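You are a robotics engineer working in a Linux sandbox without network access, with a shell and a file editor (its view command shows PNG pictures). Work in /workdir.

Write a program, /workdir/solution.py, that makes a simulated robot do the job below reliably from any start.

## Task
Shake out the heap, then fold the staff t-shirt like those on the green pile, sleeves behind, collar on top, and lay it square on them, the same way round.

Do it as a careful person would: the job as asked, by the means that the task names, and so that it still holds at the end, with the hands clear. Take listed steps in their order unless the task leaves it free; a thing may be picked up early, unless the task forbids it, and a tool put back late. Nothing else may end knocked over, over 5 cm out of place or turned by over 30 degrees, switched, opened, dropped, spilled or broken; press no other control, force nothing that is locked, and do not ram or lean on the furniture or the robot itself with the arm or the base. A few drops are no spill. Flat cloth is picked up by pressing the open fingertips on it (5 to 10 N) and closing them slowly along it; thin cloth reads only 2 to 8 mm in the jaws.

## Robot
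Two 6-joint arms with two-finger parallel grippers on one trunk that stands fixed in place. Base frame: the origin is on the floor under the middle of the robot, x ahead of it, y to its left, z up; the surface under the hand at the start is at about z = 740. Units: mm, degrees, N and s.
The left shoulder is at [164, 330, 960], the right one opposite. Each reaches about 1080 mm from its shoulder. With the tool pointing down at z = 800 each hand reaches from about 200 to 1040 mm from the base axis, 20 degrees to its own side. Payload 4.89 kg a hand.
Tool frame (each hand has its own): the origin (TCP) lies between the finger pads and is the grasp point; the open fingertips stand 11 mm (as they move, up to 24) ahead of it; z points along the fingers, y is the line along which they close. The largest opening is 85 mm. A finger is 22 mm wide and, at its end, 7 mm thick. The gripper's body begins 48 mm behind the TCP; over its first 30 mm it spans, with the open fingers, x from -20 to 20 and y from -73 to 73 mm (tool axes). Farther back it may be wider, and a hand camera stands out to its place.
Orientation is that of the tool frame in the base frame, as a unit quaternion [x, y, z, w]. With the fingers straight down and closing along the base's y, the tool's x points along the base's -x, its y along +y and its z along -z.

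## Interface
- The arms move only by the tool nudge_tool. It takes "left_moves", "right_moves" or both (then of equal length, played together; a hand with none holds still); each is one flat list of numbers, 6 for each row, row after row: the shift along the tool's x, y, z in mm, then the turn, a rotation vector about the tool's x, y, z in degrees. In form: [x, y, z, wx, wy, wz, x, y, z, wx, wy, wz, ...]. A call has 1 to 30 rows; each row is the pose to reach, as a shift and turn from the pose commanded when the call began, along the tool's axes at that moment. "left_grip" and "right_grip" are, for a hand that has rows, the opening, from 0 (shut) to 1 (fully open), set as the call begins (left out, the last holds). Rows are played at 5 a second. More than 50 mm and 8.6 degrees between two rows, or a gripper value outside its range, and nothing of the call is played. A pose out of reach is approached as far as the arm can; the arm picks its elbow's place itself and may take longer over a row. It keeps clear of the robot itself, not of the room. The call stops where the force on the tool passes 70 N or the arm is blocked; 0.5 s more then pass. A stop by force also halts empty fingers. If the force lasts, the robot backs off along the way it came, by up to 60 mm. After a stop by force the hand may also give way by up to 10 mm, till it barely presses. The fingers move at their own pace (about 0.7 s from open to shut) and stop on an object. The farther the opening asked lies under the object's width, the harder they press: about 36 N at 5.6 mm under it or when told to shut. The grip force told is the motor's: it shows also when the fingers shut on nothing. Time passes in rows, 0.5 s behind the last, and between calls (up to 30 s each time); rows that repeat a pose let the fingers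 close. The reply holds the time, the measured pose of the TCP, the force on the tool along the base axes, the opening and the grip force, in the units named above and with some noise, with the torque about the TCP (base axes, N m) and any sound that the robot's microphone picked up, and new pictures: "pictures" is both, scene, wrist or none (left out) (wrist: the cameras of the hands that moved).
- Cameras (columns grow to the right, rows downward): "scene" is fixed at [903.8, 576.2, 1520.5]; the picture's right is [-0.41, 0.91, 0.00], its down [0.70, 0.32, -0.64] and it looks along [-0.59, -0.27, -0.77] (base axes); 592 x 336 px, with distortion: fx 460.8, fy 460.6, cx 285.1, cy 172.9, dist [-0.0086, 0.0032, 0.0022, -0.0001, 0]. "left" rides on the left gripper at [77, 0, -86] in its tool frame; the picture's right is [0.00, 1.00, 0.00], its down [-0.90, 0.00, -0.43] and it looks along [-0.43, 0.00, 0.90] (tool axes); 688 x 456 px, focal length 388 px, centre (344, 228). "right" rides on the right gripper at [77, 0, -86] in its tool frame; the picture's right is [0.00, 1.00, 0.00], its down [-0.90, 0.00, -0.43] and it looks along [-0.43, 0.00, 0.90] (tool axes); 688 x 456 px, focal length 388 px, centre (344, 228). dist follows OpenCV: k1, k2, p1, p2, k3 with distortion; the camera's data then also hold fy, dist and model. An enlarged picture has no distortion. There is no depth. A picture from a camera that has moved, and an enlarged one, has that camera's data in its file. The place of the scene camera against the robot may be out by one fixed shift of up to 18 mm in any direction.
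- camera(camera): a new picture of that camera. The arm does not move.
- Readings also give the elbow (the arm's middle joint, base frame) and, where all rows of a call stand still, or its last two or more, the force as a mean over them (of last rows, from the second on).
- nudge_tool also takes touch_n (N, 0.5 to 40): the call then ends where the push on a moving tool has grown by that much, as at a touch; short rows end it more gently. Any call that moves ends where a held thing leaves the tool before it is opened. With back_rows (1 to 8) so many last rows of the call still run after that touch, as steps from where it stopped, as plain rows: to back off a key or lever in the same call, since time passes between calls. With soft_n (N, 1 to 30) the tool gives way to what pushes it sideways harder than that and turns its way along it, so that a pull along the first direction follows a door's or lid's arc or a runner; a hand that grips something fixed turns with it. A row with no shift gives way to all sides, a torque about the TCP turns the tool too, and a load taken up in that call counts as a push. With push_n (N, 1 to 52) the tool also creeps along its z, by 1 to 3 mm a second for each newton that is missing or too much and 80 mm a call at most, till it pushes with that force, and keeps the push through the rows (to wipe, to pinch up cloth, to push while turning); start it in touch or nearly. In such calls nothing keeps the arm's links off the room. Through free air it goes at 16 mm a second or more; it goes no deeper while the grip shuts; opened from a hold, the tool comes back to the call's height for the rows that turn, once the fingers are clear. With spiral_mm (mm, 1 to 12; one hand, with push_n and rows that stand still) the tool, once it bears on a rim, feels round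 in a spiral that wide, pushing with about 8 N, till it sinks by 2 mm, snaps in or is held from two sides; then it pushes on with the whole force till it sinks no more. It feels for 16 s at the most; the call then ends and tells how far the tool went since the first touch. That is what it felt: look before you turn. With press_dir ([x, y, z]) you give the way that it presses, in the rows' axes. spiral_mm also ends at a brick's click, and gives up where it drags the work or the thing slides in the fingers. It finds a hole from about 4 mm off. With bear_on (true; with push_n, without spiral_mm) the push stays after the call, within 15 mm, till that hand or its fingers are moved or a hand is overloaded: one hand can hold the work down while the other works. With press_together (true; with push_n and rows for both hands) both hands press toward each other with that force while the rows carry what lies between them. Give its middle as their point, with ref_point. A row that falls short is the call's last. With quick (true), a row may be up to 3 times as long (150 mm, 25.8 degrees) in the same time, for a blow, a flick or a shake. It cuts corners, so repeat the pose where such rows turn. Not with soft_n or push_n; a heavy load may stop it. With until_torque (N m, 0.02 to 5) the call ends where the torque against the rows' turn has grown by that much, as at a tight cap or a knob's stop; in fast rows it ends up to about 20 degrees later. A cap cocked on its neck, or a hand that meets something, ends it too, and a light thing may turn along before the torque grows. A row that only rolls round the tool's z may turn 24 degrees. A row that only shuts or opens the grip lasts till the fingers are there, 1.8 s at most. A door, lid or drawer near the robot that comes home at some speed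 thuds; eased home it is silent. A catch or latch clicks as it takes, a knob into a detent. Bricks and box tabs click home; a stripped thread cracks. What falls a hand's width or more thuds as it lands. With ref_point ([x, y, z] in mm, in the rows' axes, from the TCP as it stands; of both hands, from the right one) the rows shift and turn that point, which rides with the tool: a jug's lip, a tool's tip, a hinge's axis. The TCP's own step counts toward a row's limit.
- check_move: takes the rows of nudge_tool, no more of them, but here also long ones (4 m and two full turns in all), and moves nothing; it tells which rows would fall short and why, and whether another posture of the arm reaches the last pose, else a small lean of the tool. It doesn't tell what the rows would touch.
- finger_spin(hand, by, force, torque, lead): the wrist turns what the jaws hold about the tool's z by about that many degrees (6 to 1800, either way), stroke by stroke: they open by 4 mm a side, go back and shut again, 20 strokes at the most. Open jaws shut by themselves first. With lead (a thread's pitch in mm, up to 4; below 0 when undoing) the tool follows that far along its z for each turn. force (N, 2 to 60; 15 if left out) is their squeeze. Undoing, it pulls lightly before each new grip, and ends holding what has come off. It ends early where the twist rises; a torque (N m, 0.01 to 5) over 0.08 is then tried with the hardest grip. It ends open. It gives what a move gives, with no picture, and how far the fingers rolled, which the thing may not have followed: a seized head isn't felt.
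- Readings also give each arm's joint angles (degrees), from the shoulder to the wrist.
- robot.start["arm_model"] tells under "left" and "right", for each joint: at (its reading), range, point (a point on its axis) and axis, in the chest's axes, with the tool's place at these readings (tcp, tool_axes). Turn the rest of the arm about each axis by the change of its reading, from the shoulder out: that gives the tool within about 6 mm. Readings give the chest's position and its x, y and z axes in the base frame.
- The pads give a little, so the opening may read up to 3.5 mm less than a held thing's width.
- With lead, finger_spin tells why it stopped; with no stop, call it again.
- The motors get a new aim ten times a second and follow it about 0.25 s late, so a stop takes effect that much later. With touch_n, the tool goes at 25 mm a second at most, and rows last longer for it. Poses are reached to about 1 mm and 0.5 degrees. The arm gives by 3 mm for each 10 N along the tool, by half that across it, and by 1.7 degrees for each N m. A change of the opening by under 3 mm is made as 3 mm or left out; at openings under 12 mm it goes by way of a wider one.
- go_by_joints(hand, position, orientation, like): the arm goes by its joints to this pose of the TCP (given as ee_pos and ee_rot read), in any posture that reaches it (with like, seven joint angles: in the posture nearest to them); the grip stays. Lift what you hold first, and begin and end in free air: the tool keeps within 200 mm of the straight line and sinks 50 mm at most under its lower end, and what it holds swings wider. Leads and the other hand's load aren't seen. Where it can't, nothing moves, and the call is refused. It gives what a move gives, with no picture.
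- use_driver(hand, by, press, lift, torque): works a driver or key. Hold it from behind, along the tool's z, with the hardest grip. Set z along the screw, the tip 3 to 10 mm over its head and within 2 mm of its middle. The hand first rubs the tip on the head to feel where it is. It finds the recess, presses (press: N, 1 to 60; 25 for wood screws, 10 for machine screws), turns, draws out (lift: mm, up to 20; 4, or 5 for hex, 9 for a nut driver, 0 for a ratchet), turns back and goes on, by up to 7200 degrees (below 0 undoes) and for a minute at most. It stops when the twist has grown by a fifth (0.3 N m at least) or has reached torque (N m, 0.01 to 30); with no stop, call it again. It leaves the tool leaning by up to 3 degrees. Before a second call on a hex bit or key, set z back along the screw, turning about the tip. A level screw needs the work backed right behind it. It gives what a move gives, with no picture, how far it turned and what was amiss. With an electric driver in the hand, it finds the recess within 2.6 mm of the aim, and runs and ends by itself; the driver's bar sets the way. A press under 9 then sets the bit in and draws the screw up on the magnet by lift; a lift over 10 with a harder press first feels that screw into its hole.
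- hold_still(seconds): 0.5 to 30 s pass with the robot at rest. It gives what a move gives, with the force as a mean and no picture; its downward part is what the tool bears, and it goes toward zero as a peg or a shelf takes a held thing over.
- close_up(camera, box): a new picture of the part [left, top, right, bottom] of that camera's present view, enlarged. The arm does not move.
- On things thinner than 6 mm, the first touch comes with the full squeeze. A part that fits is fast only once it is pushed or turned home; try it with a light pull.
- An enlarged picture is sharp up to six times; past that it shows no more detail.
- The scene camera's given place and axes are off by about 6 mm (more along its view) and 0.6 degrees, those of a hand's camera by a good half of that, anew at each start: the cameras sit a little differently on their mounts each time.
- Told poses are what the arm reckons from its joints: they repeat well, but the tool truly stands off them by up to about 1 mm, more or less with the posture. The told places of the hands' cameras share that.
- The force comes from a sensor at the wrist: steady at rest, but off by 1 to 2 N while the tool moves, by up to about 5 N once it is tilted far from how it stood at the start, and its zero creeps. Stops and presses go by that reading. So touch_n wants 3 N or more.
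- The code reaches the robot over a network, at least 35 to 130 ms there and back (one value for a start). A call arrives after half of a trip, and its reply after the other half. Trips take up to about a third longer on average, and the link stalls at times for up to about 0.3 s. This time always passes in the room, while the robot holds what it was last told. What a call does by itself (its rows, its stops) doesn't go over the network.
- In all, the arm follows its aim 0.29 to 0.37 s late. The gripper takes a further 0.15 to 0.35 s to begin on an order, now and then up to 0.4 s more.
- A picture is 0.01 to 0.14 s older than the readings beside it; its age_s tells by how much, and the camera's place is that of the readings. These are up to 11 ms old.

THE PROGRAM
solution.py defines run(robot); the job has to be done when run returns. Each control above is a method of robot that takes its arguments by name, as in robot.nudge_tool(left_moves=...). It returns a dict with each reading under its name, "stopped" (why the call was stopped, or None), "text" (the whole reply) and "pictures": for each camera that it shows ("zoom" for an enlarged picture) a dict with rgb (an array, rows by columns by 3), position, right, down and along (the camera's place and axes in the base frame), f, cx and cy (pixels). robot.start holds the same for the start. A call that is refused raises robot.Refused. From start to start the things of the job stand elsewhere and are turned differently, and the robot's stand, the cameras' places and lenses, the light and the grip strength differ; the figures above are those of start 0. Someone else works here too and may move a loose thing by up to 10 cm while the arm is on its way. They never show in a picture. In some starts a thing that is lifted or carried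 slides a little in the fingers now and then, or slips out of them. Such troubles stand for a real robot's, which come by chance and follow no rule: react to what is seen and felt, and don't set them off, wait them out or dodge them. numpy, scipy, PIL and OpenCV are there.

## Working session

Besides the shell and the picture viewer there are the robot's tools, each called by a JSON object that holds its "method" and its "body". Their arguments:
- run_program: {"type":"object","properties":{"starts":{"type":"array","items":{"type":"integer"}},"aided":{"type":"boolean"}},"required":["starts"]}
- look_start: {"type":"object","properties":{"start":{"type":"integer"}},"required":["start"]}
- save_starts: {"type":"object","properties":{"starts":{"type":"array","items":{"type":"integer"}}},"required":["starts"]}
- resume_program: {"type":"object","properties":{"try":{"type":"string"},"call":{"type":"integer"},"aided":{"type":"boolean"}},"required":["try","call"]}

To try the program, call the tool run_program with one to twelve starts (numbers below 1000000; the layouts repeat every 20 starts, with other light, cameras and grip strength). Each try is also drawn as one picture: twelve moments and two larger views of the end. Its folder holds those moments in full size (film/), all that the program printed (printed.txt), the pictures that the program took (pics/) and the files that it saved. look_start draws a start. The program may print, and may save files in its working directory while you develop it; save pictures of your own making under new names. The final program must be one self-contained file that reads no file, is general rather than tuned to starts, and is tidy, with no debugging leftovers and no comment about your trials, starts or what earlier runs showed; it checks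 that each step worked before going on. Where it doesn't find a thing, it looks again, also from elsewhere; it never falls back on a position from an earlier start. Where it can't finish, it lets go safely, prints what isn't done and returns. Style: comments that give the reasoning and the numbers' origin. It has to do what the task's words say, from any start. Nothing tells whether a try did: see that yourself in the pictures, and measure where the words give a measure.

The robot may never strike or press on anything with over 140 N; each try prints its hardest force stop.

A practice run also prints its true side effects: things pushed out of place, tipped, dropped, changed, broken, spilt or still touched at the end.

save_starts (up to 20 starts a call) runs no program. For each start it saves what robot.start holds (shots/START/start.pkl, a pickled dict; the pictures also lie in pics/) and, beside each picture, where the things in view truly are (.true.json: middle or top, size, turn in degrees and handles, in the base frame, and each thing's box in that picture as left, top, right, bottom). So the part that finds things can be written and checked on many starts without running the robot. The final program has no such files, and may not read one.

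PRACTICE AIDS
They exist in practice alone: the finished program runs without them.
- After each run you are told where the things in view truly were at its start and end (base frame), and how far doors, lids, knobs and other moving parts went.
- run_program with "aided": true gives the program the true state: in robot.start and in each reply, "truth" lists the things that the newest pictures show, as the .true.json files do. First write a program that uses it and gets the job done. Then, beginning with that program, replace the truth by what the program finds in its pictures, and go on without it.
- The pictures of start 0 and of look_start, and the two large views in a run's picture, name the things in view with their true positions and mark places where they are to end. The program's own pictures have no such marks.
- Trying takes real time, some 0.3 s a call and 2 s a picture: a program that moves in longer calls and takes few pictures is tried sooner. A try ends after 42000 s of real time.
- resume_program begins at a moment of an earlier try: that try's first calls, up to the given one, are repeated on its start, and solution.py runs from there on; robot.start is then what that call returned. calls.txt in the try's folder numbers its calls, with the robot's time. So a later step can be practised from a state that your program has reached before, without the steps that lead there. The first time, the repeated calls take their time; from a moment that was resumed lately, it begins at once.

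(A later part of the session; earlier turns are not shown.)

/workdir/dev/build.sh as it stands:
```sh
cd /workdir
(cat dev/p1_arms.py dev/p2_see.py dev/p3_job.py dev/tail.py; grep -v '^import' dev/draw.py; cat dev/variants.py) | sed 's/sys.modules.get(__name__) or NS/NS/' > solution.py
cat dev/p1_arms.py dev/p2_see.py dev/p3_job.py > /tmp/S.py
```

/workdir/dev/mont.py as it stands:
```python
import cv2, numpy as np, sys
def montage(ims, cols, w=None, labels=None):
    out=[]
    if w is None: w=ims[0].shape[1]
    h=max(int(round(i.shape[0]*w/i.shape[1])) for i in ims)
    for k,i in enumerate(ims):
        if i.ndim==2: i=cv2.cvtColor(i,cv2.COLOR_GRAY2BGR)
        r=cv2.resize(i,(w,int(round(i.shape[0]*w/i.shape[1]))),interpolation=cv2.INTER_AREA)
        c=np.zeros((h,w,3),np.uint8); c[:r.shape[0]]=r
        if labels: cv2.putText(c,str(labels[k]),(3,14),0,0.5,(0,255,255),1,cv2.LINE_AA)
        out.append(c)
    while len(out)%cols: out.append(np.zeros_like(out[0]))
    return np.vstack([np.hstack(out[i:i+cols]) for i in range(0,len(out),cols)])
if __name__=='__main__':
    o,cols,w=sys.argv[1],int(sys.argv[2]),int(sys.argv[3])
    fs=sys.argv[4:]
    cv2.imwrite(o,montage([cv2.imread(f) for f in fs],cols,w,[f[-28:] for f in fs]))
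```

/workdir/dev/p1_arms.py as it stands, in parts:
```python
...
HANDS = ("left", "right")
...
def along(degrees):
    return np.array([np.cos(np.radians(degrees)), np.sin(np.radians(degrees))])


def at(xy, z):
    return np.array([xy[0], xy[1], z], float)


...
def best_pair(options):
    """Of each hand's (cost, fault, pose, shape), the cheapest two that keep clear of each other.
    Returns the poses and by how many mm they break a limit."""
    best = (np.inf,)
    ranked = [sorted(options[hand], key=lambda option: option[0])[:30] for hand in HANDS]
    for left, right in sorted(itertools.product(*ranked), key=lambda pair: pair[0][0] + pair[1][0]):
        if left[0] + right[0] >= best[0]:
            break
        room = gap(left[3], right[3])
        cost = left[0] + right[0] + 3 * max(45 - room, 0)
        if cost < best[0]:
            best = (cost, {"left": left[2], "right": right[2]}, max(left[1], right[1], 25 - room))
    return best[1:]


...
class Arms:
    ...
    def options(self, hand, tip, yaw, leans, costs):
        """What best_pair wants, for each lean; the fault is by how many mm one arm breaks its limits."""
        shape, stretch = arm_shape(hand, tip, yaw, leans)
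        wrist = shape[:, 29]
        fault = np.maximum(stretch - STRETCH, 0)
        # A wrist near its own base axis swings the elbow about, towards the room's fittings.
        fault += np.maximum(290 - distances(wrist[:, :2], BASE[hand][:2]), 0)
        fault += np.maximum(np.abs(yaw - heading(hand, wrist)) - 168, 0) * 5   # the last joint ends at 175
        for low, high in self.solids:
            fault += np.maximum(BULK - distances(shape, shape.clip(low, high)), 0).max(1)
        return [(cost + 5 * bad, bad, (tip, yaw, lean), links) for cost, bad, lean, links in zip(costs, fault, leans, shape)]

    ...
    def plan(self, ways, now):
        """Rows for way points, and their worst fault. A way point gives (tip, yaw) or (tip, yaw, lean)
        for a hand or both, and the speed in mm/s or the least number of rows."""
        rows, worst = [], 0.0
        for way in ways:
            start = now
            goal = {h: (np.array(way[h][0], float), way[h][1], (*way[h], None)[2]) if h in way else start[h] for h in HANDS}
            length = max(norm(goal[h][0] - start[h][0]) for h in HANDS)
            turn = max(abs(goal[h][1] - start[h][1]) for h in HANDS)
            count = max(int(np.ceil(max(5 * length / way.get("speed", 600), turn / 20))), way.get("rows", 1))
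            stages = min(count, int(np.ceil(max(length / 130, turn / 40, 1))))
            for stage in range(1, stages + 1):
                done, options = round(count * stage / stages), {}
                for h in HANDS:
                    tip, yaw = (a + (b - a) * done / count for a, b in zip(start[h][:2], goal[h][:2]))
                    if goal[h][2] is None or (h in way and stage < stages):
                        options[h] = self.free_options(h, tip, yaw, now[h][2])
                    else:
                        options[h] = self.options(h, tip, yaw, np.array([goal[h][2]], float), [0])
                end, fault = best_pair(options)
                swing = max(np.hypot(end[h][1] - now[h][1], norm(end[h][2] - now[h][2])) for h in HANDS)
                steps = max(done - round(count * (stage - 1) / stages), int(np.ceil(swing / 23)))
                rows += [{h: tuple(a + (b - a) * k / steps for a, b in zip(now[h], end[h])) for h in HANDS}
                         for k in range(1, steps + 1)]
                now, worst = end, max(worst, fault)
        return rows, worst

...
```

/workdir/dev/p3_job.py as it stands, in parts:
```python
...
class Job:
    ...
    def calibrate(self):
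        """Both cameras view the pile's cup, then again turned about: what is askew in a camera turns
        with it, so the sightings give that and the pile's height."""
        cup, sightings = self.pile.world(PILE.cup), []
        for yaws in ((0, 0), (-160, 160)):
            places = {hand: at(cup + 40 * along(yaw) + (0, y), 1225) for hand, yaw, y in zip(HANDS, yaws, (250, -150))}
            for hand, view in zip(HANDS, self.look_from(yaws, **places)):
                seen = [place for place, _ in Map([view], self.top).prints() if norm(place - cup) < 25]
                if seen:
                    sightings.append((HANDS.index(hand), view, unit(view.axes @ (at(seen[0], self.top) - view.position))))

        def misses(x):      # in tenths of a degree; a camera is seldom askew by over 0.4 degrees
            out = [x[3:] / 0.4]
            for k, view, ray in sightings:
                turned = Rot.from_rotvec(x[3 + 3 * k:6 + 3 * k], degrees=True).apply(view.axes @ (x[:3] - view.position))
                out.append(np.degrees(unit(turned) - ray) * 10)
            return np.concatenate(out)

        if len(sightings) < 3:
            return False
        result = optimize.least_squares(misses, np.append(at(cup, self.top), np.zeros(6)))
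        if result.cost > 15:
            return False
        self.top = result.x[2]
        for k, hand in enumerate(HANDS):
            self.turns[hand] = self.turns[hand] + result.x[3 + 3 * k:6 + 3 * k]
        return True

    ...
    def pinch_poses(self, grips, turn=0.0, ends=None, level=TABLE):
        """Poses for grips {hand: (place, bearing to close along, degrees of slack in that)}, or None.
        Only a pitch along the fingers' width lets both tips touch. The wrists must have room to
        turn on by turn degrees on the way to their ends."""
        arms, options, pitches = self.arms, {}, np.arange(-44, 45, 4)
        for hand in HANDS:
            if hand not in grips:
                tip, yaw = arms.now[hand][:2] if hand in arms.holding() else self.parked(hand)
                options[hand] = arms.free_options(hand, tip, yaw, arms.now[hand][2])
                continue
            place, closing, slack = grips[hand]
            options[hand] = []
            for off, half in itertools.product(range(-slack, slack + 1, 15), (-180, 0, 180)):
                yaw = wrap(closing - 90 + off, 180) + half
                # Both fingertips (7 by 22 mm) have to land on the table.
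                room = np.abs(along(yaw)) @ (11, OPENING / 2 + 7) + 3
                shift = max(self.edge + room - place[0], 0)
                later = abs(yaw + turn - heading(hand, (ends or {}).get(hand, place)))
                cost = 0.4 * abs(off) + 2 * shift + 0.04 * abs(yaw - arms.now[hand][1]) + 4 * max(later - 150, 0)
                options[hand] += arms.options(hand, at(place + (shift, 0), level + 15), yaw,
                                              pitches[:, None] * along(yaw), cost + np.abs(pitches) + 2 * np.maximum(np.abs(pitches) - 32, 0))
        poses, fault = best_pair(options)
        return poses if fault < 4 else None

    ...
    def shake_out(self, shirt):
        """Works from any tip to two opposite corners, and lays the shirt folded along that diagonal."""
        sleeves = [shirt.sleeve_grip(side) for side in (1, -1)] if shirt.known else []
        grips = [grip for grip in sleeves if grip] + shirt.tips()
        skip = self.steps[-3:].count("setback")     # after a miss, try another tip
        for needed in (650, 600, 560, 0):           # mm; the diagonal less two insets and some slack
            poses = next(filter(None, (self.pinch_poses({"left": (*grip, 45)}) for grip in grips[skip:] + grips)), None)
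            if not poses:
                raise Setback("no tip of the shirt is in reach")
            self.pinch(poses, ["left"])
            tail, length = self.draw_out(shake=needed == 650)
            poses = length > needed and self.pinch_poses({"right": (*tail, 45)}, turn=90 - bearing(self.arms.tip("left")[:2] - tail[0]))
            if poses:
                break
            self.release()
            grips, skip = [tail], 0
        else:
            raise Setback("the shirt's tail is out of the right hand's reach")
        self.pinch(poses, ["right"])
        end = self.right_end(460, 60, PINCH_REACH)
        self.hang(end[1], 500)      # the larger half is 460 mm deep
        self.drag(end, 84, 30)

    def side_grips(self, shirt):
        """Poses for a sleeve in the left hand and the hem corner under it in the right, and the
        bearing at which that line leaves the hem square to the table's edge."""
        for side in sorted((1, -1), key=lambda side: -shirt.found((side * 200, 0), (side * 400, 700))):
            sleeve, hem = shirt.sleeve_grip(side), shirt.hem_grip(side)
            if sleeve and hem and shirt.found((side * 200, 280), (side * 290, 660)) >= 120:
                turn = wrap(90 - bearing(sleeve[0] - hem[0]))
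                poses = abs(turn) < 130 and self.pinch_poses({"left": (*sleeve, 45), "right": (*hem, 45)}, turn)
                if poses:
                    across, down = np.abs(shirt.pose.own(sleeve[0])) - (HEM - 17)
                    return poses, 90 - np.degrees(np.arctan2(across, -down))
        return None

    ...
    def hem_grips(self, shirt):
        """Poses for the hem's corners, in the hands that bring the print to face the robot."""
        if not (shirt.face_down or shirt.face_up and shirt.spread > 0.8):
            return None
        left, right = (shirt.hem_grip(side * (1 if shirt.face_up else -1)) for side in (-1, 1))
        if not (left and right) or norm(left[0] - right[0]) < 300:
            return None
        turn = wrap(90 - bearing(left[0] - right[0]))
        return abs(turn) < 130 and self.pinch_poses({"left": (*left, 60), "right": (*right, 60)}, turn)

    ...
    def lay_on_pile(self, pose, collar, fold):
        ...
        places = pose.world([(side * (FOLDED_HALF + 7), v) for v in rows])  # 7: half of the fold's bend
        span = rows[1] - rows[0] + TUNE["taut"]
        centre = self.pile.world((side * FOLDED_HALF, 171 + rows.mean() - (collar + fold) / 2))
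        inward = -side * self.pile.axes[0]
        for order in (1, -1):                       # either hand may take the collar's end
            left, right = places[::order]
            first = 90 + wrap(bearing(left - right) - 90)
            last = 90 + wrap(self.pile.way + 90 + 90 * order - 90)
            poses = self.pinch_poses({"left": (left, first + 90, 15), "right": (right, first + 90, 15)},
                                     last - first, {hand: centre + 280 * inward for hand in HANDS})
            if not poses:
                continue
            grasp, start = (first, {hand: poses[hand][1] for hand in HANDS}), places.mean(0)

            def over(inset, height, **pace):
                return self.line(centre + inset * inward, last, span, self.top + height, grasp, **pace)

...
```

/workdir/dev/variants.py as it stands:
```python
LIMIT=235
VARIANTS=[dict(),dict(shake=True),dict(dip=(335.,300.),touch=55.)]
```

```bash
cd /workdir; python - <<'E'
s=open('/workdir/dev/p3_job.py').read()
s=s.replace("cost = 0.4 * abs(off) + 2 * shift","cost = 0.4 * abs(off) + max(abs(off) - 45, 0) + 2 * shift")
s=s.replace("(*grip, 45)","(*grip, 75)").replace("(*tail, 45)","(*tail, 75)").replace("(*sleeve, 45)","(*sleeve, 75)").replace("(*hem, 45)","(*hem, 75)").replace("(*left, 60)","(*left, 75)").replace("(*right, 60)","(*right, 75)")
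s=s.replace("first + 90, 15)","first + 90, 30)")
s=s.replace("""((0, 0), (-160, 160)):
            places = {hand: at(cup + 40 * along(yaw)""","""((0, 0), (-160, 150)):
            places = {hand: at(cup + 15 * along(yaw)""")
open('/workdir/dev/p3_job.py','w').write(s)
s=open('/workdir/dev/p1_arms.py').read()
s=s.replace("cost = left[0] + right[0] + 3 * max(45 - room, 0)","cost = left[0] + right[0] + 3 * max(45 - room, 0) + 200 * (room < 22)")
s=s.replace("(cost + 5 * bad, bad,","(cost + 5 * bad + 200 * (bad >= 4), bad,")
s=s.replace("[:30] for hand in HANDS]","[:40] for hand in HANDS]")
s=s.replace("max(length / 130, turn / 40, 1)","max(length / 80, turn / 40, 1)")
open('/workdir/dev/p1_arms.py','w').write(s)
E
sh dev/build.sh; (python dev/world.py 1 0 1 2 3 4 5 6 7 8 9 > /tmp/a.txt 2>&1 & python dev/world.py 1 10 11 12 13 14 15 16 17 18 19 > /tmp/b.txt 2>&1; wait); cat /tmp/a.txt /tmp/b.txt | cut -c1-330
```

```text
== 0 t=136 cpu=8 ['shake_out', 'lay_by_side', 'lay_by_hem', 'fold_hem_under', 'packet: length 363, collar 0, skew -0.1, waviness 0.0', 'order 1 fault 2 leaning 3', 'order -1 fault 2 leaning 0', 'lay_on_pile']
   final [(array([130., 344.]), array([147., 349.])), (array([130.,  73.]), array([146.,  88.]))]
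== 1 t=174 cpu=10 ['shake_out', 'shake_out', 'lay_by_side', 'lay_by_hem', 'fold_hem_under', 'packet: length 361, collar 1, skew 0.1, waviness 0.0', 'order 1 fault 0 leaning 13', 'order -1 fault 2 leaning 1', 'lay_on_pile']
   final [(array([130., 343.]), array([147., 347.])), (array([130.,  72.]), array([147.,  87.]))]
== 2 t=159 cpu=8 ['shake_out', 'shake_out', 'lay_by_side', 'lay_by_hem', 'fold_hem_under', 'packet: length 362, collar 2, skew 0.0, waviness 0.9', 'order 1 fault 0 leaning 8', 'order -1 fault 1 leaning 2', 'lay_on_pile']
   final [(array([130., 343.]), array([146., 350.])), (array([128.,  71.]), array([146.,  87.]))]
== 3 t=170 cpu=10 ['shake_out', 'shake_out', 'lay_by_side', 'lay_by_hem', 'fold_hem_under', 'packet: length 361, collar 1, skew 0.4, waviness 0.0', 'order 1 fault 0 leaning 3', 'order -1 fault 0 leaning 0', 'lay_on_pile']
   final [(array([130., 342.]), array([147., 348.])), (array([129.,  72.]), array([147.,  88.]))]
== 4 t=125 cpu=8 ['shake_out', 'lay_by_side', 'lay_by_hem', 'fold_hem_under', 'packet: length 362, collar 1, skew 0.4, waviness 0.8', 'order 1 fault 0 leaning 3', 'order -1 fault 0 leaning 1', 'lay_on_pile']
   final [(array([130., 343.]), array([147., 349.])), (array([130.,  72.]), array([148.,  88.]))]
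== 5 t=137 cpu=9 ['shake_out', 'lay_by_side', 'lay_by_hem', 'fold_hem_under', 'packet: length 363, collar 1, skew 0.1, waviness 0.0', 'order 1 fault 2 leaning 4', 'order -1 fault 0 leaning 0', 'lay_on_pile']
   final [(array([130., 344.]), array([147., 349.])), (array([130.,  73.]), array([147.,  88.]))]
== 6 t=137 cpu=9 ['shake_out', 'lay_by_side', 'lay_by_hem', 'fold_hem_under', 'packet: length 359, collar 3, skew -0.0, waviness 0.0', 'order 1 fault 2 leaning 14', 'order -1 fault 2 leaning 1', 'lay_on_pile']
   final [(array([130., 341.]), array([147., 347.])), (array([130.,  71.]), array([147.,  87.]))]
== 7 t=126 cpu=8 ['shake_out', 'lay_by_side', 'lay_by_hem', 'fold_hem_under', 'packet: length 360, collar 2, skew 0.3, waviness 0.8', 'order 1 fault 0 leaning 7', 'order -1 fault 0 leaning 3', 'lay_on_pile']
   final [(array([130., 341.]), array([146., 347.])), (array([130.,  72.]), array([147.,  88.]))]
== 8 t=136 cpu=8 ['shake_out', 'lay_by_side', 'lay_by_hem', 'fold_hem_under', 'packet: length 363, collar 1, skew 0.0, waviness 0.0', 'order 1 fault 2 leaning 6', 'order -1 fault 0 leaning 2', 'lay_on_pile']
   final [(array([130., 345.]), array([147., 351.])), (array([130.,  72.]), array([147.,  88.]))]
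== 9 t=123 cpu=7 ['shake_out', 'lay_by_side', 'lay_by_hem', 'fold_hem_under', 'packet: length 364, collar 1, skew 0.0, waviness 0.9', 'order 1 fault 1 leaning 3', 'order -1 fault 0 leaning 1', 'lay_on_pile']
   final [(array([130., 344.]), array([147., 350.])), (array([130.,  72.]), array([147.,  88.]))]
== 10 t=158 cpu=9 ['shake_out', 'shake_out', 'lay_by_side', 'lay_by_hem', 'fold_hem_under', 'packet: length 361, collar 1, skew -0.0, waviness 0.2', 'order 1 fault 2 leaning 8', 'order -1 fault 0 leaning 1', 'lay_on_pile']
   final [(array([130., 343.]), array([147., 347.])), (array([131.,  73.]), array([147.,  87.]))]
== 11 t=124 cpu=8 ['shake_out', 'lay_by_side', 'lay_by_hem', 'fold_hem_under', 'packet: length 365, collar 0, skew -0.0, waviness 0.0', 'order 1 fault 2 leaning 4', 'order -1 fault 0 leaning 2', 'lay_on_pile']
   final [(array([130., 344.]), array([147., 352.])), (array([130.,  71.]), array([147.,  88.]))]
== 12 t=156 cpu=8 ['shake_out', 'shake_out', 'lay_by_side', 'lay_by_hem', 'fold_hem_under', 'packet: length 363, collar 1, skew -0.0, waviness 0.0', 'order 1 fault 1 leaning 12', 'order -1 fault 0 leaning 1', 'lay_on_pile']
   final [(array([130., 344.]), array([147., 349.])), (array([130.,  72.]), array([147.,  88.]))]
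== 13 t=125 cpu=8 ['shake_out', 'lay_by_side', 'lay_by_hem', 'fold_hem_under', 'packet: length 366, collar -1, skew 0.1, waviness 0.7', 'order 1 fault 0 leaning 16', 'order -1 fault 0 leaning 1', 'lay_on_pile']
   final [(array([130., 346.]), array([147., 351.])), (array([129.,  73.]), array([147.,  88.]))]
== 14 t=122 cpu=8 ['shake_out', 'lay_by_side', 'lay_by_hem', 'fold_hem_under', 'packet: length 361, collar 2, skew 0.0, waviness 0.8', 'order -1 fault 0 leaning 3', 'lay_on_pile']
   final [(array([130., 342.]), array([147., 348.])), (array([130.,  72.]), array([148.,  88.]))]
== 15 t=156 cpu=9 ['shake_out', 'shake_out', 'lay_by_side', 'lay_by_hem', 'fold_hem_under', 'packet: length 359, collar 2, skew -0.3, waviness 0.0', 'order 1 fault 0 leaning 2', 'order -1 fault 0 leaning 1', 'lay_on_pile']
   final [(array([130., 341.]), array([147., 346.])), (array([130.,  72.]), array([147.,  87.]))]
    GAP 4 row 6/8 t124
== 16 t=171 cpu=10 ['shake_out', 'shake_out', 'lay_by_side', 'lay_by_hem', 'fold_hem_under', 'packet: length 364, collar 1, skew 0.1, waviness 0.8', 'order 1 fault 1 leaning 4', 'order -1 fault 0 leaning 1', 'lay_on_pile']
   final [(array([130., 344.]), array([147., 351.])), (array([129.,  71.]), array([147.,  88.]))]
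== 17 t=155 cpu=9 ['shake_out', 'shake_out', 'lay_by_side', 'lay_by_hem', 'fold_hem_under', 'packet: length 360, collar 1, skew -0.0, waviness 0.9', 'order 1 fault 3 leaning 11', 'order -1 fault 0 leaning 1', 'lay_on_pile']
   final [(array([130., 341.]), array([147., 346.])), (array([130.,  73.]), array([147.,  87.]))]
== 18 t=124 cpu=8 ['shake_out', 'lay_by_side', 'lay_by_hem', 'fold_hem_under', 'packet: length 364, collar 0, skew 0.1, waviness 0.9', 'order 1 fault 0 leaning 10', 'order -1 fault 0 leaning 2', 'lay_on_pile']
   final [(array([130., 344.]), array([147., 350.])), (array([130.,  72.]), array([148.,  88.]))]
== 19 t=126 cpu=7 ['shake_out', 'lay_by_side', 'lay_by_hem', 'fold_hem_under', 'packet: length 361, collar 2, skew -0.1, waviness 0.0', 'order 1 fault 0 leaning 4', 'order -1 fault 0 leaning 2', 'lay_on_pile']
   final [(array([130., 342.]), array([148., 348.])), (array([130.,  72.]), array([147.,  88.]))]
```

```bash
cd /workdir; grep -B4 -A3 't=12[4-6]' /tmp/fk/start15/log.txt | cut -c1-200; sed -n '1,60p' runs/013_start0/log.txt | cut -c1-220; cat runs/013_start0/printed.txt | tail -20
```

```text
  look: edge 266 pile [ 480. -132.] -177.0 top 777 tub 17; shirt [192. 334.] way -0.2 matched 1120 spill 0 spread 1.00 up True down False known True
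[89 pinch 9] t=120.4 real=7 l:[556, 562, 801] L0 F[0.0, 0.0, 0.0] w42.0 r:[552, 104, 801] L0 F[0.0, 0.0, 0.0] w42.0
[90 pinch 3] t=121.6 real=7 l:[556, 562, 762] L0 F[0.0, 0.0, 0.0] w42.0 r:[552, 104, 762] L0 F[0.0, 0.0, 0.0] w42.0
[91 pinch 8] t=123.8 real=7 l:[556, 562, 802] L0 F[0.0, 0.0, 0.0] w3.0 r:[552, 104, 802] L0 F[0.0, 0.0, 0.0] w3.0
[92 hang 8] t=126.0 real=7 l:[221, 643, 1138] L42 F[0.0, 0.0, 0.0] w3.0 r:[221, 159, 1144] L0 F[0.0, 0.0, 0.0] w3.0
[96 drag 13] t=129.2 real=7 l:[641, 627, 774] L0 F[0.0, 0.0, 0.0] w3.0 r:[641, 159, 774] L0 F[0.0, 0.0, 0.0] w3.0
[99 release 6] t=131.0 real=7 l:[641, 627, 874] L0 F[0.0, 0.0, 0.0] w30.000000000000004 r:[641, 159, 874] L0 F[0.0, 0.0, 0.0] w30.000000000000004
  done: fold_hem_under
   pinch right [822. 112.] 80 8
   pinch left [440. 143.] 45 0
[1 over] t=74.2 real=11 l:[441, 142, 804] F[0.4, 0.2, -0.2] w44.7 r:[819, 106, 803] F[0.2, 0.1, -0.6] w44.7
[2 on] t=75.5 real=40 l:[441, 141, 764] F[0.8, 0.3, 2.3] w44.7 r:[820, 105, 767] F[-0.9, 0.4, 6.8] w44.7
[3 close] t=77.7 real=142 l:[440, 142, 803] F[0.7, 0.4, -0.6] w3.2 r:[819, 106, 802] F[-1.0, 0.9, -1.0] w5.2
[6 hang] t=81.5 real=267 l:[320, 674, 1402] F[0.3, -3.3, -0.9] w3.2 r:[314, 212, 1400] F[-0.6, 3.6, -0.5] w5.5
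   truth {'centre': [317.0, 444.0, 1050.0], 'corners': [[327.0, 176.0, 846.0], [351.0, 702.0, 830.0], [258.0, 707.0, 850.0], [312.0, 174.0, 841.0]], 'top_z': 1403.0, 'own_corners': [[302.0, 219.0, 1391.0], [327.0, 668.0,
[10 drag] t=86.4 real=410 l:[960, 580, 778] F[0.0, -2.3, -0.4] w3.2 r:[881, 129, 776] F[-1.1, 2.6, -0.2] w5.2
[13 release] t=88.4 real=457 l:[959, 582, 879] F[0.5, 0.4, -1.1] w40.0 r:[882, 126, 874] F[-1.0, -1.0, -1.2] w40.3
[14 look] t=90.3 real=468 l:[470, 621, 1329] F[0.6, 0.2, -0.1] w85.3 r:[450, 60, 1300] F[0.8, 0.7, -0.5] w84.7
   truth {'centre': [623.0, 378.0, 743.0], 'corners': [[1004.0, 574.0, 753.0], [431.0, 668.0, 751.0], [430.0, 42.0, 743.0], [960.0, 138.0, 762.0]], 'top_z': 768.0, 'own_corners': [[960.0, 138.0, 762.0], [1004.0, 565.0, 7
   pinch right [608. 160.] 81 0
   pinch left [679. 610.] 81 0
[18 over] t=92.8 real=480 l:[679, 609, 803] F[0.7, -0.1, 0.7] w44.4 r:[606, 157, 801] F[-0.3, 0.5, 0.8] w44.7
[19 on] t=94.9 real=526 l:[678, 610, 764] F[0.4, 0.4, 3.2] w44.4 r:[606, 157, 764] F[-0.3, -0.1, 5.9] w43.2
[20 close] t=97.8 real=586 l:[678, 609, 803] F[0.2, 0.0, -0.5] w3.5 r:[606, 157, 801] F[-0.4, 0.9, -0.1] w5.5
[23 hang] t=100.5 real=719 l:[322, 663, 1142] F[0.4, -0.2, -0.6] w3.5 r:[322, 203, 1142] F[0.4, 1.6, -1.0] w5.5
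[27 drag] t=104.0 real=886 l:[734, 663, 775] F[0.2, 0.1, 0.9] w3.5 r:[729, 200, 773] F[0.2, 0.7, 0.1] w5.5
[30 release] t=106.0 real=940 l:[733, 664, 874] F[0.3, 0.3, -0.6] w29.6 r:[728, 202, 872] F[-0.2, 0.4, -0.8] w30.4
[31 look] t=108.6 real=950 l:[471, 561, 1330] F[0.0, -0.7, 0.1] w85.3 r:[451, 30, 1299] F[-0.9, 0.7, 0.2] w85.3
   truth {'centre': [582.0, 431.0, 746.0], 'corners': [[745.0, 671.0, 756.0], [433.0, 696.0, 742.0], [382.0, 217.0, 754.0], [739.0, 189.0, 757.0]], 'top_z': 774.0, 'own_corners': [[383.0, 224.0, 743.0], [432.0, 686.0, 75
   pinch right [463. 291.] -12 0
   pinch left [721. 291.] -164 0
[35 over] t=112.7 real=968 l:[721, 291, 804] F[0.5, 0.3, -0.4] w44.1 r:[461, 287, 800] F[0.3, 0.1, -0.3] w44.1
[36 on] t=113.9 real=999 l:[721, 290, 766] F[-0.8, 0.7, 4.7] w44.4 r:[461, 288, 765] F[-1.4, 0.1, 11.8] w44.7
[37 close] t=116.4 real=1090 l:[721, 290, 804] F[-0.3, 0.7, -0.5] w3.5 r:[461, 287, 800] F[0.0, 0.2, -0.5] w4.1
[40 hang] t=121.0 real=1251 l:[416, -15, 1325] F[1.0, 0.5, -0.8] w3.5 r:[673, -22, 1321] F[-1.0, 0.0, -0.7] w3.5
   truth {'centre': [540.0, -22.0, 1117.0], 'corners': [[739.0, -61.0, 1128.0], [729.0, 11.0, 1285.0], [405.0, 28.0, 1229.0], [415.0, -117.0, 944.0]], 'top_z': 1315.0, 'own_corners': [[710.0, 2.0, 1215.0], [618.0, 30.0, 
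[44 dip] t=124.3 real=1323 l:[418, -238, 1096] F[0.6, 0.2, -0.7] w3.5 r:[678, -237, 1095] F[-0.9, 0.5, -0.5] w3.5
[48 lay] t=128.2 real=1475 l:[418, 41, 821] F[0.3, 0.0, 0.6] w3.5 r:[677, 40, 819] F[-0.4, 1.0, 0.4] w3.5
[51 release] t=130.3 real=1561 l:[418, 42, 921] F[0.1, 0.3, -0.3] w30.4 r:[677, 40, 918] F[-0.7, 0.7, -0.6] w29.6
[52 look] t=133.2 real=1567 l:[472, 350, 1330] F[-0.3, -0.4, 0.0] w85.3 r:[480, -95, 1274] F[-0.3, 0.8, -0.2] w85.3
   truth {'centre': [540.0, -81.0, 794.0], 'corners': [[708.0, -219.0, 803.0], [730.0, 45.0, 794.0], [406.0, 55.0, 804.0], [374.0, -192.0, 820.0]], 'top_z': 835.0, 'own_corners': [[715.0, -34.0, 781.0], [623.0, -68.0, 79
```

```bash
cd /workdir; ls runs/013_start0/pics | tr '\n' ' '; python dev/mont.py /tmp/m.png 3 600 $(ls runs/013_start0/pics/*scene.png | tail -5) runs/013_start0/v03_final.png; grep -n "def .*pile\|dip\|touch" runs/013_start0/solution.py | tail -20
```

```text
056_left.json 056_left.png 061_right.json 061_right.png 062_left.json 062_left.png 064_left.json 064_left.png 065_right.json 065_right.png 066_scene.json 066_scene.png 068_left.json 068_left.png 069_right.json 069_right.png 073_left.json 073_left.png 074_right.json 074_right.png 075_scene.json 075_scene.png 080_right.json 080_right.png 081_left.json 081_left.png 083_left.json 083_left.png 084_right.json 084_right.png 085_scene.json 085_scene.png 087_left.json 087_left.png 088_right.json 088_right.png 092_left.json 092_left.png 093_right.json 093_right.png 094_scene.json 094_scene.png 099_right.json 099_right.png 100_left.json 100_left.png 102_left.json 102_left.png 103_right.json 103_right.png 104_scene.json 104_scene.png 106_left.json 106_left.png 107_right.json 107_right.png 108_scene.json 108_scene.png 110_left.json 110_left.png 111_right.json 111_right.png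 115_left.json 115_left.png 116_right.json 116_right.png 117_scene.json 117_scene.png 32:    a.move(s.line([xm,yR+230],180,zp+500,200),s.line([xm,yR],180,zp+290,250),tag='dip')
33:    for c in ('left','right','scene'): a.picture(c,'dip')
```

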